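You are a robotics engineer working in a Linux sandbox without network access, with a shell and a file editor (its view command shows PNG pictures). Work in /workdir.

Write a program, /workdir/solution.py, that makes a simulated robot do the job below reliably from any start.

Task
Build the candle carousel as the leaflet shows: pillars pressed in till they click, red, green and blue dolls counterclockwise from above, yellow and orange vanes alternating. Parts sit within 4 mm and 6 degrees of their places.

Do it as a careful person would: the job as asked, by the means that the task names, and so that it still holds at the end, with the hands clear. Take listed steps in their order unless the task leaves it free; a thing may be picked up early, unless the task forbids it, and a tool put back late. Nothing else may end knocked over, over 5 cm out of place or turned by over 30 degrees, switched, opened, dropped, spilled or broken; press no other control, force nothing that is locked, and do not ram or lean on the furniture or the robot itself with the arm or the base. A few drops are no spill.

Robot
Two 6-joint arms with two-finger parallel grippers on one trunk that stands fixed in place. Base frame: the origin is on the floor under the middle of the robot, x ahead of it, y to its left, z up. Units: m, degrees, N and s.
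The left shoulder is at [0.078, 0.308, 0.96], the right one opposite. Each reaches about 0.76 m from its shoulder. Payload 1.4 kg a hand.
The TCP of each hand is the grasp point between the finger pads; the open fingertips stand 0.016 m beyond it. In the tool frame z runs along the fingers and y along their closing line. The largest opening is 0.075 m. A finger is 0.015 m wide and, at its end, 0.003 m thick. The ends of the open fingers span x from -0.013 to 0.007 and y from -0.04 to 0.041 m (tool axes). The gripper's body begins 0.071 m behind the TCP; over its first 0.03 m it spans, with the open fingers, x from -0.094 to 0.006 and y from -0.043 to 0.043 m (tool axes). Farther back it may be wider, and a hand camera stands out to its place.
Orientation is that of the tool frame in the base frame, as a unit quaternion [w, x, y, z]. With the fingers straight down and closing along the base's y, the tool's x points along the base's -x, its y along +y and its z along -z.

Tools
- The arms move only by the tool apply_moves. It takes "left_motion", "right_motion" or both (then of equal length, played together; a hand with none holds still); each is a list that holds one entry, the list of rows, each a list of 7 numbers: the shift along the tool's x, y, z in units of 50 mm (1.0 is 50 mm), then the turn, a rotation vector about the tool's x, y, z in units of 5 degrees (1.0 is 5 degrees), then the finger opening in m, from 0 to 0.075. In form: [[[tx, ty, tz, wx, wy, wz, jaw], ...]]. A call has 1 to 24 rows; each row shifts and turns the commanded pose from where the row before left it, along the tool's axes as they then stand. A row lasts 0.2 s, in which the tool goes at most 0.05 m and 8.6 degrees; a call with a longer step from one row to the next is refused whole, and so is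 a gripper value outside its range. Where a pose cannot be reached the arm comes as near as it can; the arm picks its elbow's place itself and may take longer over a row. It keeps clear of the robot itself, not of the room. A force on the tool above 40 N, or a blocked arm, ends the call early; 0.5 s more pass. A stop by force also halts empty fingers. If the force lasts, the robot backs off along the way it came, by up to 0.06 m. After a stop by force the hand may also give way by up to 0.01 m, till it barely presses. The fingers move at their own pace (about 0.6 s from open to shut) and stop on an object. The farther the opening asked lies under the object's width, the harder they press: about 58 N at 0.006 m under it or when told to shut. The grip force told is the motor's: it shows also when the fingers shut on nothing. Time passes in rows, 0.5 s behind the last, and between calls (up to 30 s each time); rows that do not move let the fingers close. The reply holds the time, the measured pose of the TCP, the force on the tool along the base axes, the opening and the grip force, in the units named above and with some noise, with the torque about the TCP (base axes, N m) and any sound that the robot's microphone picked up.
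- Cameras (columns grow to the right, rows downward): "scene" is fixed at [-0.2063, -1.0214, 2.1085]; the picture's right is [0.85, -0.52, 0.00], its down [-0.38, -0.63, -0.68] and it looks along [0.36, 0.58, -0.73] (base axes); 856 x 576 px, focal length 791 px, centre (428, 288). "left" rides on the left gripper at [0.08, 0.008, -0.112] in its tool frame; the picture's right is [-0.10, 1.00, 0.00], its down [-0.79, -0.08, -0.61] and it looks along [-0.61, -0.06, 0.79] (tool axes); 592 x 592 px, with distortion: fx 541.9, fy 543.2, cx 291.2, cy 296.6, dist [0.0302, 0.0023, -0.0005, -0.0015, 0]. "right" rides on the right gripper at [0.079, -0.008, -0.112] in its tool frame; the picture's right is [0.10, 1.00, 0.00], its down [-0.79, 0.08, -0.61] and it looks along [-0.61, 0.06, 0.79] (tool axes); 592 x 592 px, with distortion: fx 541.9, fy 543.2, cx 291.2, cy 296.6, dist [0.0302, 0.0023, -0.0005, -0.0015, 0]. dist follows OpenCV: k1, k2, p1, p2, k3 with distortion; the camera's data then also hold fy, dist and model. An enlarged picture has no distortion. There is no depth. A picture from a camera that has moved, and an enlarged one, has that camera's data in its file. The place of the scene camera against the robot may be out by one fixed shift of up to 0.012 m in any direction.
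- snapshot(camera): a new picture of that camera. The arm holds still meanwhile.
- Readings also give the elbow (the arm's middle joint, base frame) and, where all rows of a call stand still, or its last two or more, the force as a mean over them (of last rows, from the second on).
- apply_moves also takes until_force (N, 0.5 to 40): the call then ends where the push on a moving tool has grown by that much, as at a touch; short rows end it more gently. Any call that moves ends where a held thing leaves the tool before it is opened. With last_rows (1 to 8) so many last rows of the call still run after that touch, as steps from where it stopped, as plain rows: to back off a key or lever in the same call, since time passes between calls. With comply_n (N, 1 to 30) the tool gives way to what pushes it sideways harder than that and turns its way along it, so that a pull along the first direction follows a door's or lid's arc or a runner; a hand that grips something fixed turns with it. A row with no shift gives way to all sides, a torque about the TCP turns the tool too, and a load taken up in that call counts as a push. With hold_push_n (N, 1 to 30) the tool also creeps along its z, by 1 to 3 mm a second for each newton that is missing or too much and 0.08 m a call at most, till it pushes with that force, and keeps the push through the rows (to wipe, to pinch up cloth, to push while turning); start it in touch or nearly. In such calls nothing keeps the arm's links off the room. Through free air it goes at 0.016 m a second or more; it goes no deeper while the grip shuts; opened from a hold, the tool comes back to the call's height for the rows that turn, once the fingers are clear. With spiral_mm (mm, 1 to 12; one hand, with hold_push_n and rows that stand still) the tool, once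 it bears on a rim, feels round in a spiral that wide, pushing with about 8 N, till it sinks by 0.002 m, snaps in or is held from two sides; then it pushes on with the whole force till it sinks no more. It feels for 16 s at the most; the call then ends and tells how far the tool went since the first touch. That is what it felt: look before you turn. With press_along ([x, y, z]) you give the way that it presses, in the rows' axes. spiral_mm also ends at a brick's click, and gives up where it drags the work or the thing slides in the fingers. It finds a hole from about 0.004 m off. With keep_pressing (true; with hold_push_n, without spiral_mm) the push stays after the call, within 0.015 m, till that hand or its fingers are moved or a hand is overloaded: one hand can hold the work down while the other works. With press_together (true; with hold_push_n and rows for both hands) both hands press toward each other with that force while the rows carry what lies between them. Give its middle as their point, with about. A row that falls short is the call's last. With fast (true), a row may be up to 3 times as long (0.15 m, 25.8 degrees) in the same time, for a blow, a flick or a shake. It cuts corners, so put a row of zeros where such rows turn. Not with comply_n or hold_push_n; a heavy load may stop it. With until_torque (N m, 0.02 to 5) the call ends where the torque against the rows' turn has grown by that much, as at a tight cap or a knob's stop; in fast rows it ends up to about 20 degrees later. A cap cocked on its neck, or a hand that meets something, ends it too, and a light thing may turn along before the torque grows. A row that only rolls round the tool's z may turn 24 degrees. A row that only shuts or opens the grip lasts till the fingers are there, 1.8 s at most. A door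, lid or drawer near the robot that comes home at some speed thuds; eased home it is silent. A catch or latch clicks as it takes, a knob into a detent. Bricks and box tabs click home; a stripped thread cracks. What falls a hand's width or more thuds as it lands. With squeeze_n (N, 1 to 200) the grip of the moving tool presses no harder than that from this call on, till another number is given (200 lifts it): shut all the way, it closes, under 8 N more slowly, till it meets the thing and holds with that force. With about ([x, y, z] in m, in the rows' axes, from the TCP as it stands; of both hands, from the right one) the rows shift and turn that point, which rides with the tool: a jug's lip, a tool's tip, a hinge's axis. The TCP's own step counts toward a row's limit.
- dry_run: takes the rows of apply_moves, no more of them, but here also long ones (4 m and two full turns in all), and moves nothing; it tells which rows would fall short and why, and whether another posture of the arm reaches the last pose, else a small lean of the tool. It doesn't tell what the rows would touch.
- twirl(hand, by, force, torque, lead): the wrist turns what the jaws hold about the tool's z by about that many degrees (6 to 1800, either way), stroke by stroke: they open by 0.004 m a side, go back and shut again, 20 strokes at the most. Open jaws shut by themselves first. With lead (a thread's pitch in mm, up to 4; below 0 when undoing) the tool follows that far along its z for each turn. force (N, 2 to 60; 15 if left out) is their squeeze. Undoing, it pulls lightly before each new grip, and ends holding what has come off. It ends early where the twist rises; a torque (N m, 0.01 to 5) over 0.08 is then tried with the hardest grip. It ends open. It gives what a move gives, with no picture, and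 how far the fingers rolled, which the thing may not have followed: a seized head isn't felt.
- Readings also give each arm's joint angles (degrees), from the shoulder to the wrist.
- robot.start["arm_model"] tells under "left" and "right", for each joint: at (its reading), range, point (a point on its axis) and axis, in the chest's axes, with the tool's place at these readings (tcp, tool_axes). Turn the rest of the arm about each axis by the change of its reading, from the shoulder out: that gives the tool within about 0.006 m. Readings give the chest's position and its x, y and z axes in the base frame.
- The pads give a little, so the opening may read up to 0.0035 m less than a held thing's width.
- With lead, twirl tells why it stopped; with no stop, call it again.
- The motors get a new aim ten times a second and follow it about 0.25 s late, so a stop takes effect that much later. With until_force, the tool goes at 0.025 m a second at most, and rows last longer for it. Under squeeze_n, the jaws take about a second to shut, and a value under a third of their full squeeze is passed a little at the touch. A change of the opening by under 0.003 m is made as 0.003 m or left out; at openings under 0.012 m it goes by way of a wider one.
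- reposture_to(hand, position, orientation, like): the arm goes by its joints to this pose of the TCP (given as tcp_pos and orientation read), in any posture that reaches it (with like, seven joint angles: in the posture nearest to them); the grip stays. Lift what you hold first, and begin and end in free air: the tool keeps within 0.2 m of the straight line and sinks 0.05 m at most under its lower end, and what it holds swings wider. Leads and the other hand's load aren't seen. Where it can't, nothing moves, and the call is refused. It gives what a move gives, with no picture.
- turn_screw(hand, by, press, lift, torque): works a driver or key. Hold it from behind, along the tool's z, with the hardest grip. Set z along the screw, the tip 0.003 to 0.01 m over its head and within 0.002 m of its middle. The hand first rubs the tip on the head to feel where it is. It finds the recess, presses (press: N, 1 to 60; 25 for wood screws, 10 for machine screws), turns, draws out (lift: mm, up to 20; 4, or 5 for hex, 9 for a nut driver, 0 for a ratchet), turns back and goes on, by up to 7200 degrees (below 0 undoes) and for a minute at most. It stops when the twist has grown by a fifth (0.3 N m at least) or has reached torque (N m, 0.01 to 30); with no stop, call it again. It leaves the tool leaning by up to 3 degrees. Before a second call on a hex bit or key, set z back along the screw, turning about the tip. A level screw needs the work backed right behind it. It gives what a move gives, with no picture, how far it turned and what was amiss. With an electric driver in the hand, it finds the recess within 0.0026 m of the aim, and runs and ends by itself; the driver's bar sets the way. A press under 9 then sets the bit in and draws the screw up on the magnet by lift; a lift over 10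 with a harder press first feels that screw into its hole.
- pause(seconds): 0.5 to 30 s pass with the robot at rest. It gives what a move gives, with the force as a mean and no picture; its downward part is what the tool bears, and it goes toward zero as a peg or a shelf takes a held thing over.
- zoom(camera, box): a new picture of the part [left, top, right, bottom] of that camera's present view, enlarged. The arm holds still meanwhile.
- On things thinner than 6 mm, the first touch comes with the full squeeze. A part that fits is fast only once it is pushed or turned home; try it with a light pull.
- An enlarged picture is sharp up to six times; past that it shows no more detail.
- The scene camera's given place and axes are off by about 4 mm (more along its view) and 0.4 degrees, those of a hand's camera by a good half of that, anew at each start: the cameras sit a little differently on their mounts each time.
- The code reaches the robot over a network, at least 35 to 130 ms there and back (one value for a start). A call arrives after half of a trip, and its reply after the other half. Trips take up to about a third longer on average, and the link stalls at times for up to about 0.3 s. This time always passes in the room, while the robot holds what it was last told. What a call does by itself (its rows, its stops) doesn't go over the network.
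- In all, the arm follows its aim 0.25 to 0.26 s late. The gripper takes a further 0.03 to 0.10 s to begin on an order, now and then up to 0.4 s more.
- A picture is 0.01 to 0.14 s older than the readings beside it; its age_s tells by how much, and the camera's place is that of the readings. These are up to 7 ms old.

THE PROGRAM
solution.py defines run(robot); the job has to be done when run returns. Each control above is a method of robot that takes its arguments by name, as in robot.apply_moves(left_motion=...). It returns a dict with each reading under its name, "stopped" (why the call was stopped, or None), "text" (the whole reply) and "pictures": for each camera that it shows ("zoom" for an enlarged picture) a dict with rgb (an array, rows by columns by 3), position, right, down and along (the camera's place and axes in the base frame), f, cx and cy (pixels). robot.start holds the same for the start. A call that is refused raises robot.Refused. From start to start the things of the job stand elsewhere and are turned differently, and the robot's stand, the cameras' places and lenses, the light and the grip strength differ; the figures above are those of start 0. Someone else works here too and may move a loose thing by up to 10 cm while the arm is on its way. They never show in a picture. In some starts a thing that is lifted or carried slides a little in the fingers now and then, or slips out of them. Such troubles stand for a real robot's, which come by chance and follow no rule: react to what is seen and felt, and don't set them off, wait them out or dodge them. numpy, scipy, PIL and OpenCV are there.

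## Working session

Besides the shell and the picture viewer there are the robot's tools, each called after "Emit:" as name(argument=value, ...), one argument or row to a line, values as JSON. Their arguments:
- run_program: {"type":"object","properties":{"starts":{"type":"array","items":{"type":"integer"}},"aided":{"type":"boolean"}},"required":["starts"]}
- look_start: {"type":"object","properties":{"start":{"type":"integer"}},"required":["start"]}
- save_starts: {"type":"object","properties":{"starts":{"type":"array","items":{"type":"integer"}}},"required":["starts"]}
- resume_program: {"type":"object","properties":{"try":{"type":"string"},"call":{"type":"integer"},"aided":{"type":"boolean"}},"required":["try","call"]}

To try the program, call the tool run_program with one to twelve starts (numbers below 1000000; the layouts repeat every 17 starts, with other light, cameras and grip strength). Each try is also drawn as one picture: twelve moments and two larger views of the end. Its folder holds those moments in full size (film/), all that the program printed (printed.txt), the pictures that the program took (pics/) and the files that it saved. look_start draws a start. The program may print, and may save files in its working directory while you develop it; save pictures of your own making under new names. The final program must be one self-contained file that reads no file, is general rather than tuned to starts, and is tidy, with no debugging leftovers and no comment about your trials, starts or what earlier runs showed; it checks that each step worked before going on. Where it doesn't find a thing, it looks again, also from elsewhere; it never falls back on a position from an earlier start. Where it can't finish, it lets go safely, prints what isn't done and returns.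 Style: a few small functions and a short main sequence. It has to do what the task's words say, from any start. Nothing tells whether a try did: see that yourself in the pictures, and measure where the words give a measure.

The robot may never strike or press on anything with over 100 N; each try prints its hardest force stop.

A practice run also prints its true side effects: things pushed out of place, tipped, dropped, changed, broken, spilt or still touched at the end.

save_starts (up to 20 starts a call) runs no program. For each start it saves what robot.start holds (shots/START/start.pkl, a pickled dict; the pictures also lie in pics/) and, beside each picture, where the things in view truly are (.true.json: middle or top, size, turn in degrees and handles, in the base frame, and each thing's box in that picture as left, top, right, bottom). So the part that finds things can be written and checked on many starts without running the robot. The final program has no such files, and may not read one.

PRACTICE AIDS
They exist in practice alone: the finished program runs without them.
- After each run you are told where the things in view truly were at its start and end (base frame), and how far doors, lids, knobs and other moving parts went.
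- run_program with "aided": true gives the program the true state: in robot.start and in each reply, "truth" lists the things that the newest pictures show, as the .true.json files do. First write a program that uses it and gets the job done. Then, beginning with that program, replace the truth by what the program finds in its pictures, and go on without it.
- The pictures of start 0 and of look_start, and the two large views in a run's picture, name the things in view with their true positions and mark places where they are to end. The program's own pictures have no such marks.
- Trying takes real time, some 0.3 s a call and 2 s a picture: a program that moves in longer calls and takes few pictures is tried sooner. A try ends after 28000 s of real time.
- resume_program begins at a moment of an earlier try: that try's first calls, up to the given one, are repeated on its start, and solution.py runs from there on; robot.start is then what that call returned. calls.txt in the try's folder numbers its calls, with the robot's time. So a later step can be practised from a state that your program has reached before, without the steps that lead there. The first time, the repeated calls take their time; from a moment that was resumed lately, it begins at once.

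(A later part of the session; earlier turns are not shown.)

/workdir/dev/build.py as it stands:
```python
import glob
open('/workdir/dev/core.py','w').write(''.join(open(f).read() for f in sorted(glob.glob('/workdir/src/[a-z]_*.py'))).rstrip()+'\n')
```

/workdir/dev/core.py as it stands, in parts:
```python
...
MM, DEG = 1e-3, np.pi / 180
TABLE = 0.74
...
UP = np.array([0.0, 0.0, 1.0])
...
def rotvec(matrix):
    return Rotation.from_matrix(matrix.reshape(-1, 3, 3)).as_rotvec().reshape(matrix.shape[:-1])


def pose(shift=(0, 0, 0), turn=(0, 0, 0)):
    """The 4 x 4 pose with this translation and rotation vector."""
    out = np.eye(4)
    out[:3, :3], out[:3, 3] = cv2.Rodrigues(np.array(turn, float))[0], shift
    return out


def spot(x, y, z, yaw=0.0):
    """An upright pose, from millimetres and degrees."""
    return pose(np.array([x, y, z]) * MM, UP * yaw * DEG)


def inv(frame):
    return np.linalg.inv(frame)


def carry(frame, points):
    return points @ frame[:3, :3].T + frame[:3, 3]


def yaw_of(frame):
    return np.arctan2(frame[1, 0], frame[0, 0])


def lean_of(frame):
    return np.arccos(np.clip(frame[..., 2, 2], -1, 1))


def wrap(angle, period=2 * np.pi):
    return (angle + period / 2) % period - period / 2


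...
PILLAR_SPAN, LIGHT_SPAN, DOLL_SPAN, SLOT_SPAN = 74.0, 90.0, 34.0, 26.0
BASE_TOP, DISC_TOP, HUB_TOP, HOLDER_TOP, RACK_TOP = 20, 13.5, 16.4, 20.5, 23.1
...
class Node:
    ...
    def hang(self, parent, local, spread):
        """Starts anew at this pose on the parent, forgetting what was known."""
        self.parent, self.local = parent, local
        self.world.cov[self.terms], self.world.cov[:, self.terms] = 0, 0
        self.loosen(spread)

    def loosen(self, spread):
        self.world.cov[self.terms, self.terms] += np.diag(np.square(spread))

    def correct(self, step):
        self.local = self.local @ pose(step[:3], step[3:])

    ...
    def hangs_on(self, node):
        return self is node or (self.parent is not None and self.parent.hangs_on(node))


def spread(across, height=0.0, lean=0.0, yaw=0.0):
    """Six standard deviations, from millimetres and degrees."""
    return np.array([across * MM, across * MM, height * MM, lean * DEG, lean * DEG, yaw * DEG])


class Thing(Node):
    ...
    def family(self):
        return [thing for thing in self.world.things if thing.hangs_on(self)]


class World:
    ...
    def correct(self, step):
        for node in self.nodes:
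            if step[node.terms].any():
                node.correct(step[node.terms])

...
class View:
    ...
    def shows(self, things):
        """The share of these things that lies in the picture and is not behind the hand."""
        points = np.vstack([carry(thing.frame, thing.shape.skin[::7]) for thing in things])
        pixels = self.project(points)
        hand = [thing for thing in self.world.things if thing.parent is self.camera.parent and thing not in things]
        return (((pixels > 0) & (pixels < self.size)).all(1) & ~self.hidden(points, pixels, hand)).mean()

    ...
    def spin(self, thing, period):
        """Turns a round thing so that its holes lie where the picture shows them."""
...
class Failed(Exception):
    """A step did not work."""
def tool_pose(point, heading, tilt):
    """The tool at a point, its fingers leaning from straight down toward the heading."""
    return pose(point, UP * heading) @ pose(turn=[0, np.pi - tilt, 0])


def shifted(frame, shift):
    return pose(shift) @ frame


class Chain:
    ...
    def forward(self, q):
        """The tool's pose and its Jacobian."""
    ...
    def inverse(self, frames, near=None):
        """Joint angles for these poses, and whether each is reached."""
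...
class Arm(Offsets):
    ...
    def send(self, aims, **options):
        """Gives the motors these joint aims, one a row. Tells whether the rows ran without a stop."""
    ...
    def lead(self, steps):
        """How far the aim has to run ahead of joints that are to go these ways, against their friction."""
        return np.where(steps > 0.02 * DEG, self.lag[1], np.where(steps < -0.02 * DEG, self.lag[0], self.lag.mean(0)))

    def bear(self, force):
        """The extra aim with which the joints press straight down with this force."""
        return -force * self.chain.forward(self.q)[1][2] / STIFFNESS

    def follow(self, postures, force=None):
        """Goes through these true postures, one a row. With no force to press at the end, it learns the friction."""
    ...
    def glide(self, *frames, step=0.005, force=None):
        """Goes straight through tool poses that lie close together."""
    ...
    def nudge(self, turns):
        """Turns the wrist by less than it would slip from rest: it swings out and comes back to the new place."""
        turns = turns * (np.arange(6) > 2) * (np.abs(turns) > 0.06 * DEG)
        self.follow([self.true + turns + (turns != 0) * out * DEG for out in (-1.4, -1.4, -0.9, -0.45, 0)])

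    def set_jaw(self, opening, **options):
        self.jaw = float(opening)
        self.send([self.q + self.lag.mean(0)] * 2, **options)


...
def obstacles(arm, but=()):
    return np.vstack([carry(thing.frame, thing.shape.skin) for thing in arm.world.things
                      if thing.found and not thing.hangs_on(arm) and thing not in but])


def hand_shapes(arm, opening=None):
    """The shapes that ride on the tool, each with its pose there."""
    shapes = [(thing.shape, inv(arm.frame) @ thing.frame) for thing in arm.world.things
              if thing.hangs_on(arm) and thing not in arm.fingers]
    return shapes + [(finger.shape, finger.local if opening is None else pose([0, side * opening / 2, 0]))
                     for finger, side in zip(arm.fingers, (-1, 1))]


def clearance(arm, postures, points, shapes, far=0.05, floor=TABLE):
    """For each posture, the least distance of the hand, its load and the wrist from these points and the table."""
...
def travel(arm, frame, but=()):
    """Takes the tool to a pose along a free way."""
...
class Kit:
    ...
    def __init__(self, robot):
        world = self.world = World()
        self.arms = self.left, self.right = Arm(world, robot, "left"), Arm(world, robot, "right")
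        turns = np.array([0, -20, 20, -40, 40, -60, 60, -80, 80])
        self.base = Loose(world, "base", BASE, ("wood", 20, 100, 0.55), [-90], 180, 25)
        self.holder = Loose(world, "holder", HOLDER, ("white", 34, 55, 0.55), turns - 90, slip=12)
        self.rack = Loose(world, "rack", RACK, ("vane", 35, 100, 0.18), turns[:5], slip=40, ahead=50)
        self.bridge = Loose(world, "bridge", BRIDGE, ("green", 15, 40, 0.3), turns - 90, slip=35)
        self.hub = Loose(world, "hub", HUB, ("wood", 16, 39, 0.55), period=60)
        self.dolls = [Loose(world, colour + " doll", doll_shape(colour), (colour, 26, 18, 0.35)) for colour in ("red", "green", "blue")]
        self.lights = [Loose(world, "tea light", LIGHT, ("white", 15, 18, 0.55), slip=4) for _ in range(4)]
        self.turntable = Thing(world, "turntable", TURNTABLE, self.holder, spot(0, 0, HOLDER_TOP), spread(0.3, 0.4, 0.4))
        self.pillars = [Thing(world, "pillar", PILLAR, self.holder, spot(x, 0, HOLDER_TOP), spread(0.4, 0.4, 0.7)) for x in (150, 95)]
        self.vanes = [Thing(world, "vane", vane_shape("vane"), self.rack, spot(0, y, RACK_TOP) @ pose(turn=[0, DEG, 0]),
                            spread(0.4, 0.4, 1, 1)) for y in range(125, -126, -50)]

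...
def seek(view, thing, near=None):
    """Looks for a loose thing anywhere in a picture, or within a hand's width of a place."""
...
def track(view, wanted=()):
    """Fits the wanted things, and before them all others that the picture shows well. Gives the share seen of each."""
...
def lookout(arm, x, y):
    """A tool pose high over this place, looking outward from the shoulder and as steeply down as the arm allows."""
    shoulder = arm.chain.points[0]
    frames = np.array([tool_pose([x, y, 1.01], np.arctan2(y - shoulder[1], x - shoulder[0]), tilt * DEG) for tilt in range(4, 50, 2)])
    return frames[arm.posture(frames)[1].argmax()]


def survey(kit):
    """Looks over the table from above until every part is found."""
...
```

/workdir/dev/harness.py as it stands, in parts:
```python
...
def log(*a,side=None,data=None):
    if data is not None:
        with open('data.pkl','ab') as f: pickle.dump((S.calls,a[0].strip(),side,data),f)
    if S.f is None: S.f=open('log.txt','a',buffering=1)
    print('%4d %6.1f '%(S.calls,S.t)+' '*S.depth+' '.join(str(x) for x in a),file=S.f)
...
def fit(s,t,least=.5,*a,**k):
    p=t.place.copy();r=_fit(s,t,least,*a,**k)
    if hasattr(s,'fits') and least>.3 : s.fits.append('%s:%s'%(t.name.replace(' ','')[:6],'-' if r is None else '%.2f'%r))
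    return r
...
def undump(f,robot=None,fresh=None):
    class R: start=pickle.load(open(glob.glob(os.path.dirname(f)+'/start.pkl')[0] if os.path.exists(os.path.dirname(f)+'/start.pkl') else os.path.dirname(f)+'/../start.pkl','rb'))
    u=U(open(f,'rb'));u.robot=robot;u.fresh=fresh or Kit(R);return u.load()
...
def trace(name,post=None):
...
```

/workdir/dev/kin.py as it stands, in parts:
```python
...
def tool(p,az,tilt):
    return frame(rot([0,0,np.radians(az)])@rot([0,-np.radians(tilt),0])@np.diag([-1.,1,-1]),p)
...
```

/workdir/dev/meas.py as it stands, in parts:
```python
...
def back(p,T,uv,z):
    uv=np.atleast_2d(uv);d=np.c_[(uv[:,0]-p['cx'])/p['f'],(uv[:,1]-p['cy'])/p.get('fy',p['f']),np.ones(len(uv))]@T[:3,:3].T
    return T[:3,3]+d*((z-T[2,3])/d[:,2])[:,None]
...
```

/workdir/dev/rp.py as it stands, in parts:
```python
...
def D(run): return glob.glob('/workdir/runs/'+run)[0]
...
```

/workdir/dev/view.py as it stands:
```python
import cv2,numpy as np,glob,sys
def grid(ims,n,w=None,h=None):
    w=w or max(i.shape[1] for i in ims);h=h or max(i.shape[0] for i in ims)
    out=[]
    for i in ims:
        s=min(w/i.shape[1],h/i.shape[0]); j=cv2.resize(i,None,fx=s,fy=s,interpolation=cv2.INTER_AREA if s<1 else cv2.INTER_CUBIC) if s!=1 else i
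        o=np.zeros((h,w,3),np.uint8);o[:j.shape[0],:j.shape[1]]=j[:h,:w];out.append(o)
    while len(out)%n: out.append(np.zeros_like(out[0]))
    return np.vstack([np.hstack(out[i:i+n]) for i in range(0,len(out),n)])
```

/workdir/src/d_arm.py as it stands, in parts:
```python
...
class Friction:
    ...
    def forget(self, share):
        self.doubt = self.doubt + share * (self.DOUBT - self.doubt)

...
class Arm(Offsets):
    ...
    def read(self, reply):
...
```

```bash
cd /workdir; cat > src/f_plan.py <<'E'


# ---------------------------------------------------------------- choosing grasps

ROUND = [spot(0, 0, 0, yaw) for yaw in range(0, 360, 12)]
TILTS = np.arange(8, 53, 4) * DEG
BACK = spot(0, 0, -45)


class Grip:
    """How a kind of part is held: the fingertips' height over its origin, its width there, how much wider the jaws
    open, how deep it goes into its seat (all in mm), the squeeze (N), and the places and headings for the hand."""

    def __init__(self, tips, width, play, depth, squeeze, sites=ROUND):
        self.tips, self.width, self.opening, self.depth = tips * MM, width * MM, (width + play) * MM, depth * MM
        self.squeeze = squeeze
        upright = [tool_pose(UP * (tips + 6.1 * np.sin(tilt) + 6 * np.cos(tilt)) * MM, 0, tilt) @ spot(0, 0, -10) for tilt in TILTS]
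        self.holds = np.array(sites)[:, None] @ np.array(upright)  # the tool's poses in the part's frame, by site and tilt


POCKET_WALLS = [spot(0, 0, 0, yaw) @ spot(0, side * 113.8, 0) for yaw in range(45, 360, 90) for side in (-1, 1)]
GRIPS = {"base": Grip(16, 8.2, 16, 0, 200, POCKET_WALLS), "turntable": Grip(108, 9.2, 24, 14, 40),
         "doll": Grip(9, 26, 18, 5, 20), "pillar": Grip(78, 17, 20, 13, 200), "tea light": Grip(8, 38, 14, 5, 12),
         "bridge": Grip(3, 26, 22, 43, 40, [spot(0, 0, 0), spot(0, 0, 0, 180)]),
         "hub": Grip(21, 17.7, 22, 15.4, 30), "vane": Grip(6.5, 12.9, 9, 15, 25, [spot(2, 0, 0)])}


def grip_of(part):
    return next(grip for name, grip in GRIPS.items() if part.name.endswith(name))


def ease(arm, part, frame, grip, holds):
    """How good each hold is for taking or leaving a part that stands at this frame: the room round the hand in mm,
    less a toll on awkward postures. Below 0 it is of no use."""
    tools = frame @ holds
    flat = tools.reshape(-1, 4, 4)
    postures, reached = arm.posture(np.array([flat, shifted(flat, UP * (grip.depth + 0.008)), flat @ BACK]))
    points = obstacles(arm, [part] + arm.other.parts)
    points = points[points[:, 2] > frame[2, 3] + grip.tips - 0.5 * MM]
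    shapes = [shape for shape in hand_shapes(arm, grip.opening) if shape[0] is not part.shape]
    room = np.where(reached.all(0), 0.012, -1.0)
    for station in postures:
        left = room > 0
        room[left] = np.minimum(room[left], clearance(arm, station[left], points, shapes, 0.012, 0))
    _, _, elbow, _, side, roll = np.degrees(postures[0]).T
    toll = ((side - 90) / 50) ** 2 + (roll / 80) ** 2 + (np.maximum(70 - elbow, 0) / 30) ** 2 + (lean_of(flat) / DEG / 60 - 3) ** 2
    return np.where(room > 2 * MM, room / MM / (1 + toll / 3), -1).reshape(tools.shape[:-2])


def best_of(scores):
    """The index of the best score; None if all are of no use."""
    return np.unravel_index(scores.argmax(), scores.shape) if scores.max() > 0 else None


def choose_grasp(kit, parts, seat):
    """The arm, part and hold that serve best both for taking one of these parts and for leaving it in the seat."""
    grip, scores = grip_of(parts[0]), []
    for arm in kit.arms:
        leaving = ease(arm, parts[0], seat.frame, grip, grip.holds).max(0)
        taking = np.array([ease(arm, part, part.frame, grip, grip.holds) for part in parts])
        scores.append(np.minimum(taking, leaving) + 0.2 * np.maximum(taking, leaving) * ((taking > 0) & (leaving > 0)))
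    choice = best_of(np.array(scores))
    log('  plan', choice, np.max(scores))
    return choice and (kit.arms[choice[0]], parts[choice[1]], grip.holds[choice[2:]])


def choose_stroke(kit, thing, grip, shift, turn):
    """The arm and hold that bring a thing farthest along this shift and turn, and the thing's frames on the way."""
    start, local = thing.frame, thing.local
    count = int(2 + abs(turn) / (15 * DEG) + np.linalg.norm(shift) / 0.03)
    way = [shifted(start, shift * share) @ pose(turn=UP * turn * share) for share in np.linspace(0, 1, count)]
    scores, best = np.full((2, *grip.holds.shape[:2]), np.inf), None
    for done, frame in enumerate(way):
        thing.local = local @ inv(start) @ frame
        for arm, score in zip(kit.arms, scores):
            score[score > 0] = np.minimum(score[score > 0], ease(arm, thing, frame, grip, grip.holds[score > 0]))
        if scores.max() < (4 if best else 0):
            break
        side, *choice = best_of(scores)
        best = done and (kit.arms[side], grip.holds[tuple(choice)], way[1:done + 1])
        log('  stroke', done, count - 1, side, choice, scores.max())
    thing.local = local
    if not best:
        raise Failed("the %s cannot be moved on" % thing.name)
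    return best
E
cat > src/g_hand.py <<'E'


# ---------------------------------------------------------------- handling

def look(arm, *wanted):
    """Takes a picture and fits what it shows. The wanted things may have shifted; each must be seen."""
    for thing in wanted:
        thing.loosen(thing.drift)
    view = arm.view()
    shares = track(view, wanted)
    for thing in wanted:
        for wider in (3, 8):
            if (shares.get(thing) or 0) < 0.55:
                thing.loosen(thing.drift * wider)
                shares[thing] = view.fit(thing, 0.55)
        if (shares[thing] or 0) < 0.55 and not (thing.parent is None and seek(view, thing, thing.place)):
            raise Failed("the %s is not where it should be" % thing.name)
    return view


def park(arm):
    rest = lookout(arm, 0.27, np.sign(arm.chain.points[0, 1]) * 0.36)
    if np.linalg.norm(arm.place - rest[:3, 3]) > 0.05:
        travel(arm, rest)


def reach(arm, part, grip, hold):
    """Brings the open hand round a part."""
    park(arm.other)
    arm.jaw = grip.opening
    travel(arm, part.frame @ hold @ BACK @ spot(0, 0, -15))
    expected = part.place
    look(arm, part)
    if np.linalg.norm(part.place - expected) > 0.02:
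        raise Failed("the %s has moved" % part.name)
    for stations in ((40, 26), (12,), (0,), (15, 0), (15, 0)):
        arm.glide(*(part.frame @ hold @ spot(0, 0, -back) for back in stations), step=0.003 + stations[-1] * 1e-4)
        look(arm, part)
        goal = part.frame @ hold
        miss = inv(goal) @ arm.frame
        log('   miss', miss[:3, 3] / MM, rotvec(miss[:3, :3]) / DEG, 'z %.1f' % ((arm.place[2] - goal[2, 3]) / MM))
        if np.linalg.norm(miss[:3, 3]) < 3 * MM and abs(arm.place[2] - goal[2, 3]) < 1.8 * MM:
            return


def grab(arm, part, grip):
    """Shuts the fingers on a part."""
    arm.set_jaw(0, squeeze_n=grip.squeeze)
    arm.set_jaw(0)
    log('   gap %.1f' % (arm.gap / MM))
    if not -4 * MM < arm.gap - grip.width < 2.5 * MM:
        raise Failed("the fingers missed the " + part.name)


def pick(arm, part, hold):
    """Takes a part and lifts it clear; from then on it rides with the tool."""
    grip = grip_of(part)
    reach(arm, part, grip, hold)
    local, keyed = inv(arm.frame) @ part.frame, len(grip.holds) < 3
    grab(arm, part, grip)
    local[1, 3] = 0
    part.hang(arm, local, spread(1, 1, 1.5, 1.5 * keyed))
    arm.held, part.drift = part, spread(0.3, 0.3, 0.4, 0.4 * keyed)
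    start = arm.frame
    arm.glide(shifted(start, UP * (grip.depth + 0.002)), step=0.003, force=0)
    arm.glide(shifted(start, UP * (grip.depth + 0.02)), force=0)
    arm.friction.forget(0.5)
    look(arm, part)


def let_go(arm, grip):
    """Opens the hand and draws it back."""
    arm.held = None
    arm.set_jaw(grip.opening)
    arm.set_jaw(grip.opening)
    arm.glide(arm.frame @ spot(0, 0, -15), arm.frame @ BACK, step=0.006)


def steer(kit, thing, grip, place, yaw):
    """Slides or turns a thing, without lifting it, to this place and yaw. A grip with no squeeze only pushes."""
    for _ in range(6):
        shift = (place - thing.place) * [1, 1, 0] * (thing.parent is None)
        turn = wrap(yaw - yaw_of(thing.frame))
        log('  left to go', shift / MM, turn / DEG)
        if np.linalg.norm(shift) < 0.012 and abs(turn) < 12 * DEG:
            return
        arm, hold, way = choose_stroke(kit, thing, grip, shift, turn)
        reach(arm, thing, grip, hold)
        local = inv(thing.frame) @ arm.frame
        if grip.squeeze:
            grab(arm, thing, grip)
        arm.glide(*(frame @ local for frame in way), step=0.008, force=0)
        behind = arm.chain.inverse(way[-1] @ local, arm.true)[0] - arm.true
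        arm.follow([arm.true + behind * share for share in (1, 1.4, 1.8)], 0)
        reached = arm.frame @ inv(local)
        thing.correct(np.r_[(inv(thing.frame) @ reached)[:2, 3] * (thing.parent is None), 0, 0, 0,
                            yaw_of(inv(thing.frame) @ reached)])
        thing.loosen(spread(6 * (thing.parent is None), yaw=6))
        let_go(arm, grip)
        look(arm, thing)
    raise Failed("the %s does not go where it is wanted" % thing.name)


# ---------------------------------------------------------------- putting in

class Seat:
    """The place of a part on its owner. With no period (degrees) the part may face any way. It has to be lined up to
    within the slack (mm) where it meets the rim; the rim lies as high as the part goes deep, less the free way (mm)."""

    def __init__(self, owner, local, period=None, slack=0.5, free=0, clicks=False):
        self.owner, self.local, self.period = owner, local, period and period * DEG
        self.slack, self.free, self.clicks = slack * MM, free * MM, clicks

    @property
    def frame(self):
        return self.owner.frame @ self.local

    def facing(self, frame):
        """The seat, turned by whole periods (or freely) so that it faces most like this frame."""
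        turn = yaw_of(inv(self.frame) @ frame)
        return self.frame @ pose(turn=UP * (turn - wrap(turn, self.period) if self.period else turn))

    def height(self, part):
        return (inv(self.frame) @ part.frame)[2, 3]


def landing(arm, part, goal):
    """The turns of the shoulder and the two wrist bends that land the foot of a held part as at the goal frame, and
    by how much it lands aside if either bend is left out."""
    foot, turns = UP * part.shape.points[:, 2].min(), np.zeros(6)
    for _ in range(3):
        frame, jacobian = arm.chain.forward(arm.true + turns)
        point = carry(frame @ part.local, foot)
        lever = jacobian[:3] + np.cross(jacobian[3:].T, point - frame[:3, 3]).T
        turns[[1, 3, 4]] += np.linalg.solve(lever[:, [1, 3, 4]], carry(goal, foot) - point)
    return turns, np.linalg.norm(lever - np.outer(lever[:, 1], lever[2] / lever[2, 1]), axis=0) * np.abs(turns)


def line_up(arm, part, seat, aside):
    """Brings a held part close over its seat, so that a dip of the shoulder lands it there. Gives that dip."""
    rim = grip_of(part).depth - seat.free
    for _ in range(14):
        look(arm, seat.owner, part)
        goal = shifted(seat.facing(part.frame), UP * rim + aside)
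        turns, misses = landing(arm, part, goal)
        posture = arm.chain.inverse(goal @ inv(part.local), arm.true)[0]
        crooked = np.linalg.norm(rotvec((inv(goal) @ arm.chain.forward(arm.true + turns)[0] @ part.local)[:3, :3]))
        over = part.place[2] - goal[2, 3] - seat.free
        log('   hover', (inv(goal) @ part.frame)[:3, 3] / MM, 'crooked %.1f' % (crooked / DEG), 'turns', np.round(turns / DEG, 2).tolist(), misses[3:5] / MM)
        if crooked > (0.9 if seat.free else 1.4) * DEG or not 2 * MM < over < 9 * MM:
            arm.nudge(posture - arm.true - SHOULDER * (seat.free + 5 * MM) / -arm.chain.forward(posture)[1][2, 1])
        elif misses.max() > seat.slack:
            arm.nudge(turns * (misses > 0.7 * seat.slack))
        else:
            break
    return turns[1]


def wriggle(arm, goal, force):
    """Presses toward a tool pose while the wrist goes round in small circles."""
    centre = arm.chain.inverse(goal, arm.true)[0] - (arm.true - arm.q) + arm.friction.lead(SHOULDER) + arm.bear(force)
    angles = np.arange(13) * np.pi / 3
    size = (1.6 + 0.9 * np.sin(angles / 4)) * DEG
    circle = np.outer(size * np.cos(angles), np.eye(6)[3]) + np.outer(size * np.sin(angles), np.eye(6)[4])
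    arm.send([*(centre + circle), centre, centre])


def ease_in(arm, part, seat, aside):
    """Lowers a held part into its seat. Tells whether it got there."""
    dip = line_up(arm, part, seat, aside) + 0.55 * DEG
    arm.follow([arm.true + SHOULDER * turn for turn in np.linspace(0, dip, 2 + int(dip / (0.3 * DEG)))[1:]], 0.5)
    log('   dipped', (inv(seat.frame) @ part.frame)[:3, 3] / MM)
    look(arm, seat.owner, part)
    log('   seen', (inv(seat.frame) @ part.frame)[:3, 3] / MM)
    if seat.height(part) > grip_of(part).depth - seat.free - 2 * MM:
        return False
    for attempt in range(3):
        goal = seat.facing(part.frame) @ inv(part.local)
        if attempt:
            wriggle(arm, goal, 3)
        else:
            arm.glide(goal, step=0.003, force=3)
        log('   pushed', (inv(seat.frame) @ part.frame)[:3, 3] / MM)
        look(arm, seat.owner, part)
        log('   seen', (inv(seat.frame) @ part.frame)[:3, 3] / MM)
        if seat.height(part) < (6 if seat.clicks else 2) * MM:
            return True
    return False


def press_home(arm, part):
    arm.clicked = False
    for force in (10, 18, 26, 33):
        arm.follow([arm.true], force)
        log('   pressed', force, arm.clicked, part.place / MM)
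        if arm.clicked:
            return
    raise Failed("the %s did not click" % part.name)


def place(arm, part, seat):
    """Carries a held part to its seat, puts it in, lets go and checks how it sits."""
    grip, random = grip_of(part), np.random.default_rng(0)
    turns = np.array([pose(turn=UP * yaw) for yaw in np.arange(0, 2 * np.pi - 1e-6, seat.period or 6 * DEG)])
    holds = turns @ inv(part.local)
    choice = best_of(ease(arm, part, seat.frame, grip, holds))
    if choice is None:
        raise Failed("the seat of the %s is out of reach" % part.name)
    travel(arm, shifted(seat.frame @ holds[choice], UP * (grip.depth + 0.02)))
    part.loosen(3 * part.drift)
    for attempt in range(10):
        if ease_in(arm, part, seat, random.normal(size=3) * [1, 1, 0] * seat.slack * min(attempt / 3, 1.5)):
            break
        arm.glide(shifted(arm.frame, UP * (grip.depth + 0.007 - seat.height(part))), step=0.003, force=0)
    else:
        raise Failed("the %s did not go in" % part.name)
    if seat.clicks:
        press_home(arm, part)
    local = inv(seat.owner.frame) @ seat.facing(part.frame)
    part.hang(seat.owner, local, part.drift * 2)
    let_go(arm, grip)
    look(arm, seat.owner, part)
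    miss = inv(local) @ part.local
    log('   sits', miss[:3, 3] / MM, rotvec(miss[:3, :3]) / DEG)
    if np.linalg.norm(miss[:3, 3]) > 3 * MM or lean_of(miss) > 4.5 * DEG:
        raise Failed("the %s does not sit well" % part.name)


def install(kit, parts, seat):
    """Puts one of these like parts, if it is not yet built in, into the seat."""
    parts = [part for part in parts if not part.hangs_on(kit.base)]
    grasp = choose_grasp(kit, parts, seat)
    if grasp is None:
        raise Failed("no grasp for the " + parts[0].name)
    arm, part, hold = grasp
    pick(arm, part, hold)
    place(arm, part, seat)
    return arm
E
cat > src/h_main.py <<'E'


# ---------------------------------------------------------------- the leaflet's steps

def bearing(seat):
    """In which direction a seat lies from its owner's middle."""
    return np.arctan2(*(seat.frame[:3, 3] - seat.owner.place)[1::-1])


def turn_base(kit, yaw):
    """Sets the base near the front edge, where both hands reach into it."""
    steer(kit, kit.base, GRIPS["base"], np.array([0.485, 0.04, TABLE]), yaw * DEG)


def fit_turntable(kit):
    arm = install(kit, [kit.turntable], Seat(kit.base, spot(0, 0, BASE_TOP), slack=0.6))
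    arm.view().spin(kit.turntable, 120)
    kit.turntable.drift = spread(0.2, 0.1, 0.3, 2)
    yaw = yaw_of(kit.turntable.frame) - 90 * DEG
    kit.turntable.correct(np.r_[np.zeros(5), wrap(yaw, 120 * DEG) - yaw])


def fit_doll(kit, number):
    seat = Seat(kit.turntable, spot(0, 0, 0, 120 * number) @ spot(DOLL_SPAN, 0, DISC_TOP - 5))
    beyond = wrap(bearing(seat) - 150 * DEG)
    if abs(beyond) > 70 * DEG:
        steer(kit, kit.turntable, GRIPS["turntable"], kit.base.place,
              yaw_of(kit.turntable.frame) - beyond + np.sign(beyond) * 45 * DEG)
    install(kit, [kit.dolls[number]], seat)


def fit_pillar(kit, side):
    install(kit, kit.pillars, Seat(kit.base, spot(side * PILLAR_SPAN, 0, BASE_TOP), slack=0.7, clicks=True))


def fit_light(kit, angle):
    install(kit, kit.lights, Seat(kit.base, spot(0, 0, 0, angle) @ spot(LIGHT_SPAN, 0, BASE_TOP - 5), slack=0.35))


def fit_bridge(kit):
    install(kit, [kit.bridge], Seat(kit.base, spot(0, 0, BASE_TOP + 115.5), 180, 0.45, free=15.4))


def fit_hub(kit):
    install(kit, [kit.hub], Seat(kit.turntable, spot(0, 0, 143)))
E
cat > solution.py <<'E'
import sys
sys.path.insert(0,'/workdir/dev')
import harness,core
from core import *
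from harness import log,trace
for n in 'travel reach grab pick let_go steer line_up wriggle press_home place install'.split(): trace(n)
def steps(k):
    c=core
    return [lambda:c.survey(k),lambda:c.turn_base(k,-45),lambda:c.fit_turntable(k),
      lambda:c.fit_doll(k,0),lambda:c.fit_doll(k,1),lambda:c.fit_doll(k,2),
      lambda:c.fit_pillar(k,-1),lambda:c.fit_pillar(k,1),
      lambda:c.fit_light(k,225),lambda:c.fit_light(k,315),lambda:c.turn_base(k,133),lambda:c.fit_light(k,45),lambda:c.fit_light(k,135),
      lambda:c.fit_bridge(k),lambda:c.fit_hub(k)]
def run(robot):
    harness.run(robot,steps)
E
sed -i 's/^        turns = np.array(\[0, -20/        self.left.other, self.right.other = self.right, self.left\n&/' src/e_kit.py
cd dev; python3 build.py; python3 - <<'E'
from rp import *
import time
core.log=print
k=undump(D('012_start0')+'/ck_02.pkl')
k.left.other,k.right.other=k.right,k.left
t=time.time()
sh=np.array([.485,.04,.74])-k.base.place
print(sh,yaw_of(k.base.frame)/DEG)
r=choose_stroke(k,k.base,GRIPS['base'],sh,wrap(-45*DEG-yaw_of(k.base.frame)));print(time.time()-t)
r=choose_grasp(k,[k.turntable],Seat(k.base,spot(0,0,20)));print(time.time()-t)
E
```

```text
[-0.1 -0.   0. ] -89.96776775161511
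  stroke 0 6 0 [np.int64(0), np.int64(4)] 11.360135860643403
  stroke 1 6 0 [np.int64(0), np.int64(4)] 11.34210125197948
  stroke 2 6 0 [np.int64(0), np.int64(4)] 11.112441075227322
  stroke 3 6 0 [np.int64(0), np.int64(5)] 10.882932280462098
  stroke 4 6 0 [np.int64(0), np.int64(5)] 10.440505627909697
  stroke 5 6 1 [np.int64(3), np.int64(6)] 9.938063134613936
  stroke 6 6 1 [np.int64(3), np.int64(6)] 9.513168803660486
0.4502236843109131
  plan (np.int64(0), np.int64(0), np.int64(10), np.int64(6)) 12.96238466837344
1.0379528999328613
```

```bash
cd /workdir; python3 - <<'E'
p='src/h_main.py';s=open(p).read()
s=s.replace('''    steer(kit, kit.base, GRIPS["base"], np.array([0.485, 0.04, TABLE]), yaw * DEG)
''','''    points = obstacles(kit.left, kit.base.family() + kit.right.parts)
    places = np.array([[0.485, y, TABLE] for y in np.arange(0, 0.08, 0.005)])
    room = np.array([np.linalg.norm((points - place)[:, :2], axis=1).min() for place in places])
    best = np.argmax(np.minimum(room, 0.14) - 0.2 * np.abs(places[:, 1] - 0.04))
    steer(kit, kit.base, GRIPS["base"], places[best], yaw * DEG)
''')
open(p,'w').write(s)
E
cd dev; python3 build.py
```

```text
(no output)
```

Emit:
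run_program(
  starts=[0,5,1,13],
)

```text
start 0: the program ran to its end; ended at 392 s after 269 calls; force stops 0; side effects: pyr table is still touched; picture: runs/014_start0/film.png
truly, at the start (base frame, m): carousel base middle [0.562, 0.048, 0.75], turned -90.0 degrees; doll turntable middle [0.415, 0.415, 0.834], turned -104.0 degrees; green carousel doll middle [0.533, 0.33, 0.773], turned -68.0 degrees; carousel bridge middle [0.639, 0.271, 0.747], turned -74.0 degrees; rotor hub middle [0.571, 0.438, 0.762], turned -102.0 degrees; yellow vane middle [0.424, -0.166, 0.766], turned 6.0 degrees; orange vane middle [0.429, -0.216, 0.766], turned 6.0 degrees; yellow vane middle [0.445, -0.365, 0.766], turned 6.0 degrees; orange vane middle [0.435, -0.266, 0.766], turned 6.0 degrees; yellow vane middle [0.451, -0.415, 0.766], turned 6.0 degrees; orange vane middle [0.44, -0.315, 0.766], turned 6.0 degrees; tea light middle [0.641, -0.133, 0.748], turned -90.0 degrees; tea light middle [0.549, -0.149, 0.748], turned -71.0 degrees; tea light middle [0.542, -0.267, 0.748], turned -124.0 degrees; tea light middle [0.548, -0.342, 0.748], turned -125.0 degrees; turned pillar middle [0.392, 0.323, 0.82], turned -104.0 degrees
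truly, at the end (base frame, m): carousel base middle [0.491, 0.034, 0.75], turned -49.0 degrees; doll turntable middle [0.494, 0.032, 0.85], turned -152.0 degrees; red carousel doll middle [0.542, 0.214, 0.773], turned -90.0 degrees; green carousel doll middle [0.533, 0.33, 0.773], turned -68.0 degrees; blue carousel doll middle [0.498, 0.236, 0.773], turned -82.0 degrees; carousel bridge middle [0.639, 0.271, 0.747], turned -74.0 degrees; rotor hub middle [0.571, 0.438, 0.762], turned -102.0 degrees; yellow vane middle [0.424, -0.166, 0.766], turned 6.0 degrees; orange vane middle [0.429, -0.216, 0.766], turned 6.0 degrees; yellow vane middle [0.445, -0.365, 0.766], turned 6.0 degrees; orange vane middle [0.435, -0.266, 0.766], turned 6.0 degrees; yellow vane middle [0.451, -0.415, 0.766], turned 6.0 degrees; orange vane middle [0.44, -0.315, 0.766], turned 6.0 degrees; tea light middle [0.641, -0.133, 0.748], turned -90.0 degrees; tea light middle [0.549, -0.149, 0.748], turned -71.0 degrees; tea light middle [0.542, -0.267, 0.748], turned -124.0 degrees
FAILED step 2 the turntable did not go in

start 5: the program ran to its end; ended at 206 s after 125 calls; force stops 0; side effects: pyr doll0 is still touched; pyr doll0 does not stay where it was left; picture: runs/014_start5/film.png
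truly, at the start (base frame, m): carousel base middle [0.565, 0.049, 0.75], turned -90.0 degrees; doll turntable middle [0.379, 0.343, 0.834], turned -86.0 degrees; red carousel doll middle [0.488, 0.215, 0.773], turned -108.0 degrees; green carousel doll middle [0.502, 0.317, 0.773], turned -114.0 degrees; blue carousel doll middle [0.523, 0.271, 0.773], turned -86.0 degrees; carousel bridge middle [0.587, 0.274, 0.747], turned -84.0 degrees; yellow vane middle [0.436, -0.124, 0.766], turned 6.0 degrees; orange vane middle [0.44, -0.174, 0.766], turned 6.0 degrees; yellow vane middle [0.455, -0.323, 0.766], turned 6.0 degrees; orange vane middle [0.445, -0.224, 0.766], turned 6.0 degrees; yellow vane middle [0.46, -0.373, 0.766], turned 6.0 degrees; orange vane middle [0.45, -0.273, 0.766], turned 6.0 degrees; tea light middle [0.638, -0.166, 0.748], turned -88.0 degrees; tea light middle [0.547, -0.125, 0.748], turned -116.0 degrees; tea light middle [0.598, -0.273, 0.748], turned -120.0 degrees; tea light middle [0.609, -0.358, 0.748], turned -73.0 degrees
truly, at the end (base frame, m): carousel base middle [0.49, 0.032, 0.75], turned -47.0 degrees; doll turntable middle [0.491, 0.032, 0.833], turned -105.0 degrees; red carousel doll middle [0.483, 0.072, 0.827], turned 118.0 degrees; green carousel doll middle [0.502, 0.317, 0.773], turned -114.0 degrees; blue carousel doll middle [0.523, 0.271, 0.773], turned -86.0 degrees; rotor hub middle [0.675, 0.436, 0.762], turned -121.0 degrees; yellow vane middle [0.436, -0.124, 0.766], turned 6.0 degrees; orange vane middle [0.44, -0.174, 0.766], turned 6.0 degrees; yellow vane middle [0.455, -0.323, 0.766], turned 6.0 degrees; orange vane middle [0.445, -0.224, 0.766], turned 6.0 degrees; yellow vane middle [0.46,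 -0.373, 0.766], turned 6.0 degrees; orange vane middle [0.45, -0.273, 0.766], turned 6.0 degrees; tea light middle [0.638, -0.166, 0.748], turned -88.0 degrees; tea light middle [0.547, -0.125, 0.748], turned -116.0 degrees; tea light middle [0.598, -0.273, 0.748], turned -120.0 degrees; tea light middle [0.609, -0.358, 0.748], turned -73.0 degrees
FAILED step 3 the red doll is not where it should be

start 1: the program ran to its end; ended at 179 s after 111 calls; force stops 0; side effects: pyr doll0 is still touched; picture: runs/014_start1/film.png
truly, at the start (base frame, m): carousel base middle [0.545, 0.051, 0.75], turned -91.0 degrees; doll turntable middle [0.4, 0.423, 0.834], turned -81.0 degrees; red carousel doll middle [0.638, 0.234, 0.773], turned -112.0 degrees; green carousel doll middle [0.505, 0.323, 0.773], turned -110.0 degrees; blue carousel doll middle [0.499, 0.227, 0.773], turned -74.0 degrees; carousel bridge middle [0.57, 0.286, 0.747], turned -84.0 degrees; rotor hub middle [0.545, 0.449, 0.762], turned -129.0 degrees; yellow vane middle [0.421, -0.143, 0.766], turned 3.0 degrees; orange vane middle [0.424, -0.193, 0.766], turned 3.0 degrees; yellow vane middle [0.433, -0.343, 0.766], turned 3.0 degrees; orange vane middle [0.427, -0.243, 0.766], turned 3.0 degrees; yellow vane middle [0.436, -0.393, 0.766], turned 3.0 degrees; orange vane middle [0.43, -0.293, 0.766], turned 3.0 degrees; tea light middle [0.614, -0.109, 0.748], turned -77.0 degrees; tea light middle [0.507, -0.117, 0.748], turned -93.0 degrees; tea light middle [0.552, -0.243, 0.748], turned -89.0 degrees
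truly, at the end (base frame, m): carousel base middle [0.486, 0.041, 0.75], turned -46.0 degrees; doll turntable middle [0.486, 0.041, 0.833], turned -105.0 degrees; red carousel doll middle [0.477, 0.075, 0.827], turned -97.0 degrees; green carousel doll middle [0.505, 0.323, 0.773], turned -110.0 degrees; carousel bridge middle [0.57, 0.286, 0.747], turned -84.0 degrees; rotor hub middle [0.545, 0.449, 0.762], turned -129.0 degrees; yellow vane middle [0.421, -0.143, 0.766], turned 3.0 degrees; orange vane middle [0.424, -0.193, 0.766], turned 3.0 degrees; yellow vane middle [0.433, -0.343, 0.766], turned 3.0 degrees; orange vane middle [0.427, -0.243, 0.766], turned 3.0 degrees; yellow vane middle [0.436, -0.393, 0.766], turned 3.0 degrees; orange vane middle [0.43, -0.293, 0.766], turned 3.0 degrees; tea light middle [0.614, -0.109, 0.748], turned -77.0 degrees; tea light middle [0.507, -0.117, 0.748], turned -93.0 degrees; tea light middle [0.552, -0.243, 0.748], turned -89.0 degrees; tea light middle [0.615, -0.318, 0.748], turned -110.0 degrees
FAILED step 3 the red doll is not where it should be

start 13: the program ran to its end; ended at 328 s after 223 calls; force stops 0; side effects: pyr table is still touched; picture: runs/014_start13/film.png
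truly, at the start (base frame, m): carousel base middle [0.522, 0.037, 0.75], turned -92.0 degrees; doll turntable middle [0.406, 0.416, 0.834], turned -77.0 degrees; red carousel doll middle [0.507, 0.221, 0.773], turned -84.0 degrees; green carousel doll middle [0.526, 0.342, 0.773], turned -90.0 degrees; blue carousel doll middle [0.525, 0.27, 0.773], turned -88.0 degrees; carousel bridge middle [0.615, 0.285, 0.747], turned -57.0 degrees; rotor hub middle [0.574, 0.489, 0.762], turned -86.0 degrees; yellow vane middle [0.419, -0.173, 0.766], turned 7.0 degrees; orange vane middle [0.425, -0.223, 0.766], turned 7.0 degrees; yellow vane middle [0.444, -0.372, 0.766], turned 7.0 degrees; orange vane middle [0.431, -0.273, 0.766], turned 7.0 degrees; yellow vane middle [0.45, -0.421, 0.766], turned 7.0 degrees; orange vane middle [0.437, -0.322, 0.766], turned 7.0 degrees; tea light middle [0.512, -0.126, 0.748], turned -94.0 degrees; tea light middle [0.517, -0.2, 0.748], turned -58.0 degrees; tea light middle [0.611, -0.177, 0.748], turned -128.0 degrees
truly, at the end (base frame, m): carousel base middle [0.489, 0.029, 0.75], turned -45.0 degrees; doll turntable middle [0.49, 0.026, 0.856], turned -132.0 degrees; red carousel doll middle [0.507, 0.221, 0.773], turned -84.0 degrees; green carousel doll middle [0.526, 0.342, 0.773], turned -90.0 degrees; blue carousel doll middle [0.525, 0.27, 0.773], turned -88.0 degrees; carousel bridge middle [0.615, 0.285, 0.747], turned -57.0 degrees; yellow vane middle [0.419, -0.173, 0.766], turned 7.0 degrees; orange vane middle [0.425, -0.223, 0.766], turned 7.0 degrees; yellow vane middle [0.444, -0.372, 0.766], turned 7.0 degrees; orange vane middle [0.431, -0.273, 0.766], turned 7.0 degrees; yellow vane middle [0.45, -0.421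, 0.766], turned 7.0 degrees; orange vane middle [0.437, -0.322, 0.766], turned 7.0 degrees; tea light middle [0.512, -0.126, 0.748], turned -94.0 degrees; tea light middle [0.517, -0.2, 0.748], turned -58.0 degrees; tea light middle [0.611, -0.177, 0.748], turned -128.0 degrees; tea light middle [0.676, -0.383, 0.748], turned -74.0 degrees
FAILED step 2 the turntable did not go in
```

```bash
cd /workdir; grep -v fits runs/014_start13/log.txt | sed -n '/install/,$p' | cut -c1-150 | head -90
```

```text
  50   82.9 install
  50   82.9    plan (np.int64(0), np.int64(0), np.int64(8), np.int64(3)) 13.735030877582124
  50   82.9  pick left turntable
  50   82.9   reach left turntable
  50   82.9    travel left
  51   88.7           J [ 18 -82 -35 -31   4  12] [-1 -1  1 -1  0 -1] None
  53   91.9          J [ 19   8   9  -8 -34   1] [ 0  1  1 -1  0  0] None
  54   91.9       miss [ -0.6  -2.1 -26.3] [ 0.6 -0.1  0.1] z 24.8
  55   94.4          J [-6  4 -2 -7  0  2] [ 0  1  1 -1  1  0] None
  56   94.4       miss [ -0.3  -0.9 -11.7] [ 0.2 -0.1  0.1] z 11.0
  57   96.8          J [ -1  -4  20 -16 -15 -11] [ 0  1  1 -1  0  0] None
  58   96.8       miss [ 0.9 -0.4  0.5] [ 0.2 -0.   0.1] z -0.8
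  58   96.8   grab left turntable
  60   99.1       gap 9.2
  61  101.5         J [  7  41  76 -70   7   1] [ 0  0 -1  1  0  0] 0
  62  103.7         J [ -3  46  61  41 -18   1] [ 0 -1 -1  1  0  0] 0
  63  103.7  place left turntable
  63  103.7   travel left
  65  112.2          J [ 33  -8  33  12 -49  10] [ 0  1  1 -1  0  0] None
  65  112.2   line_up left turntable
  66  112.2       hover [ 8.5 -2.5 19.2] crooked 1.8 turns [0.0, 2.46, 0.0, -1.75, 1.58, 0.0] [11.1  8.2]
  67  115.2          J [-23  32  25  23  -5 -21] [1 1 1 1 1 1] None
  68  115.2       hover [-5.  -2.5  0.6] crooked 0.9 turns [0.0, 0.11, 0.0, -0.35, -1.02, 0.0] [2.2 5.3]
  69  118.0          J [  8   9  21 -16  -2   6] [1 1 1 1 1 1] None
  70  118.0       hover [1.1 0.7 2.8] crooked 0.3 turns [0.0, 0.33, 0.0, -0.07, 0.23, 0.0] [0.4 1.2]
  71  120.7          J [-13   9 -22   3 -41   0] [0 0 0 1 1 0] None
  72  120.7       hover [2.4 1.7 2.6] crooked 0.7 turns [0.0, 0.3, 0.0, 0.11, 0.51, 0.0] [0.7 2.7]
  73  123.5          J [  0   7 -14 -29 -13   6] [0 0 0 1 1 0] None
  74  123.5       hover [0.5 3.3 2.8] crooked 1.0 turns [0.0, 0.3, 0.0, 0.4, 0.17, 0.0] [2.5 0.9]
  75  126.3          J [ 2  6 -8 25  5  3] [0 0 0 1 1 0] None
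  76  126.3       hover [ 0.1 -0.7  2.1] crooked 0.3 turns [0.0, 0.27, 0.0, -0.23, 0.01, 0.0] [1.5 0. ]
  77  129.1          J [12 13 -5 -3 -1  3] [0 0 0 1 0 0] None
  78  129.1       hover [0.1 0.2 1. ] crooked 0.3 turns [0.0, 0.12, 0.0, -0.02, 0.01, 0.0] [0.1 0.1]
  79  131.9          J [ 21  17  47 -24  10  16] [1 1 1 1 1 1] None
  80  131.9       hover [1.4 0.4 2. ] crooked 0.3 turns [0.0, 0.25, 0.0, -0.09, 0.28, 0.0] [0.6 1.4]
  81  134.7          J [ -5  -2 -10 -24  -1  -7] [0 0 0 1 1 0] None
  82  134.7       hover [-0.   3.   2.4] crooked 0.2 turns [0.0, 0.25, 0.0, 0.35, 0.04, 0.0] [2.2 0.2]
  83  137.4          J [  2   7 -18  15  -7  -1] [0 0 0 1 0 0] None
  84  137.4       hover [0.2 0.5 2. ] crooked 0.2 turns [0.0, 0.24, 0.0, -0.04, 0.05, 0.0] [0.2 0.2]
  85  140.3          J [ -5  39 -12  26 -16   7] [1 1 1 1 1 1] None
  86  140.3       hover [ 0.1 -0.5  2.7] crooked 0.2 turns [0.0, 0.34, 0.0, -0.26, 0.02, 0.0] [1.6 0.1]
  87  143.1          J [ -4   3 -11  22  -3  -1] [0 0 0 1 0 0] None
  88  143.1       hover [0.  0.  2.9] crooked 0.3 turns [0.0, 0.36, 0.0, -0.18, 0.02, 0.0] [1.1 0.1]
  89  145.8          J [  3  10 -18  40   8   1] [0 0 0 1 0 0] None
  90  145.8       hover [ 0.2 -0.8  2.7] crooked 0.3 turns [0.0, 0.36, 0.0, -0.31, 0.04, 0.0] [1.9 0.2]
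  91  148.6          J [ -1  10 -24 -21   5   0] [0 0 0 1 0 0] None
  92  148.6       hover [-0.3  3.8  3.4] crooked 0.3 turns [0.0, 0.36, 0.0, 0.42, 0.03, 0.0] [2.7 0.2]
  93  151.4          J [  7   2 -10 -18   7   4] [0 0 0 1 0 0] None
  94  153.8         J [  2 -56   8  -9   3  -1] [0 0 0 0 0 0] 0.5
  94  153.8      dipped [ 1.9 -0.1 14.4]
  95  153.8      seen [ 2.   0.2 15. ]
  96  155.8         J [  1  -5 104 -40  -2   1] [0 0 0 1 0 0] 0
  96  155.8   line_up left turntable
  97  155.8       hover [ 0.6 -2.8  0.6] crooked 0.3 turns [0.0, 0.12, 0.0, -0.49, 0.07, 0.0] [3.1 0.3]
  98  158.6          J [ 8 28  6 36  5 17] [1 1 1 1 1 1] None
  99  158.6       hover [ 0.5 -0.9  3.4] crooked 0.2 turns [0.0, 0.44, 0.0, -0.38, 0.07, 0.0] [2.4 0.4]
 100  161.4          J [ -1   0 -13 -42  -3  -7] [0 0 0 1 0 0] None
 101  161.4       hover [-0.1  4.6  4.1] crooked 0.1 turns [0.0, 0.43, 0.0, 0.5, 0.08, 0.0] [3.2 0.4]
 102  164.2          J [ 3  6 -9 -4  6 -5] [0 0 0 1 0 0] None
 103  164.2       hover [0.3 2.1 3.7] crooked 0.0 turns [0.0, 0.43, 0.0, 0.11, 0.1, 0.0] [0.7 0.5]
 104  167.0          J [  2  11 -22  29 -14  -5] [0 0 0 1 1 0] None
 105  167.0       hover [1.5 0.6 3.6] crooked 0.3 turns [0.0, 0.44, 0.0, -0.16, 0.31, 0.0] [1.  1.6]
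 106  169.8          J [  0  11 -19  35   5  -5] [0 0 0 1 1 0] None
 107  169.8       hover [-0.1 -0.1  3.4] crooked 0.2 turns [0.0, 0.43, 0.0, -0.23, -0.03, 0.0] [1.4 0.1]
 108  172.6          J [  1  10 -25 -23  -9  -4] [0 0 0 1 0 0] None
 109  172.6       hover [-0.6  3.7  4.1] crooked 0.0 turns [0.0, 0.45, 0.0, 0.37, -0.03, 0.0] [2.3 0.2]
 110  175.3          J [ -1   5 -27  18   0  -6] [0 0 0 1 0 0] None
 111  175.3       hover [-0.4  2.1  4.7] crooked 0.0 turns [0.0, 0.55, 0.0, 0.05, -0.04, 0.0] [0.3 0.2]
 112  178.1         J [  5 -35 -20  11   3  -3] [0 1 0 0 0 0] 0.5
 112  178.1      dipped [ 0.5 -0.  13.7]
 113  178.1      seen [ 0.5  0.1 14. ]
 114  180.3         J [ 0  5 13  3  3 -5] [ 0  0 -1  1  0  0] 0
 114  180.3   line_up left turntable
 115  180.3       hover [ 0.9 -1.6  4.8] crooked 0.1 turns [0.0, 0.62, 0.0, -0.56, 0.14, 0.0] [3.6 0.7]
 116  183.0          J [ -5  16 -65  34 -11  -4] [0 0 0 1 1 0] None
 117  183.0       hover [1.1 3.2 7. ] crooked 0.3 turns [0.0, 0.82, 0.0, 0.09, 0.28, 0.0] [0.6 1.4]
 118  185.8          J [ 12   9 -29  -2  -3  -3] [0 0 0 1 1 0] None
 119  185.8       hover [0.3 4.2 7.4] crooked 0.4 turns [0.0, 0.85, 0.0, 0.22, 0.14, 0.0] [1.4 0.7]
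 120  188.5          J [ 10   4 -16 -29  12  -4] [0 0 0 1 1 0] None
 121  188.5       hover [-0.9  5.6  7.8] crooked 0.5 turns [0.0, 0.89, 0.0, 0.43, -0.08, 0.0] [2.7 0.4]
 122  191.3          J [  7   8 -21  11  23  -4] [0 0 0 1 1 0] None
 123  191.3       hover [-1.1  3.2  7.6] crooked 0.5 turns [0.0, 0.89, 0.0, 0.05, -0.16, 0.0] [0.3 0.8]
 124  194.1          J [ -2  14 -29  18  -8  -4] [0 0 0 0 1 0] None
 125  194.1       hover [0.2 3.3 7.7] crooked 0.3 turns [0.0, 0.9, 0.0, 0.08, 0.11, 0.0] [0.5 0.6]
 126  197.0         J [  5 -27 -22   8 -11   7] [0 1 0 0 0 0] 0.5
 126  197.0      dipped [ 1.1 -0.9 13.4]
 127  197.0      seen [ 0.5  0.1 13.3]
 128  199.2         J [  0   1 -34  13   4  -6] [ 0  0 -1  1  0  0] 0
 128  199.2   line_up left turntable
 129  199.2       hover [-0.9  1.9  7.7] crooked 1.0 turns [0.0, 0.93, 0.0, -0.19, -0.14, 0.0] [1.2 0.7]
```

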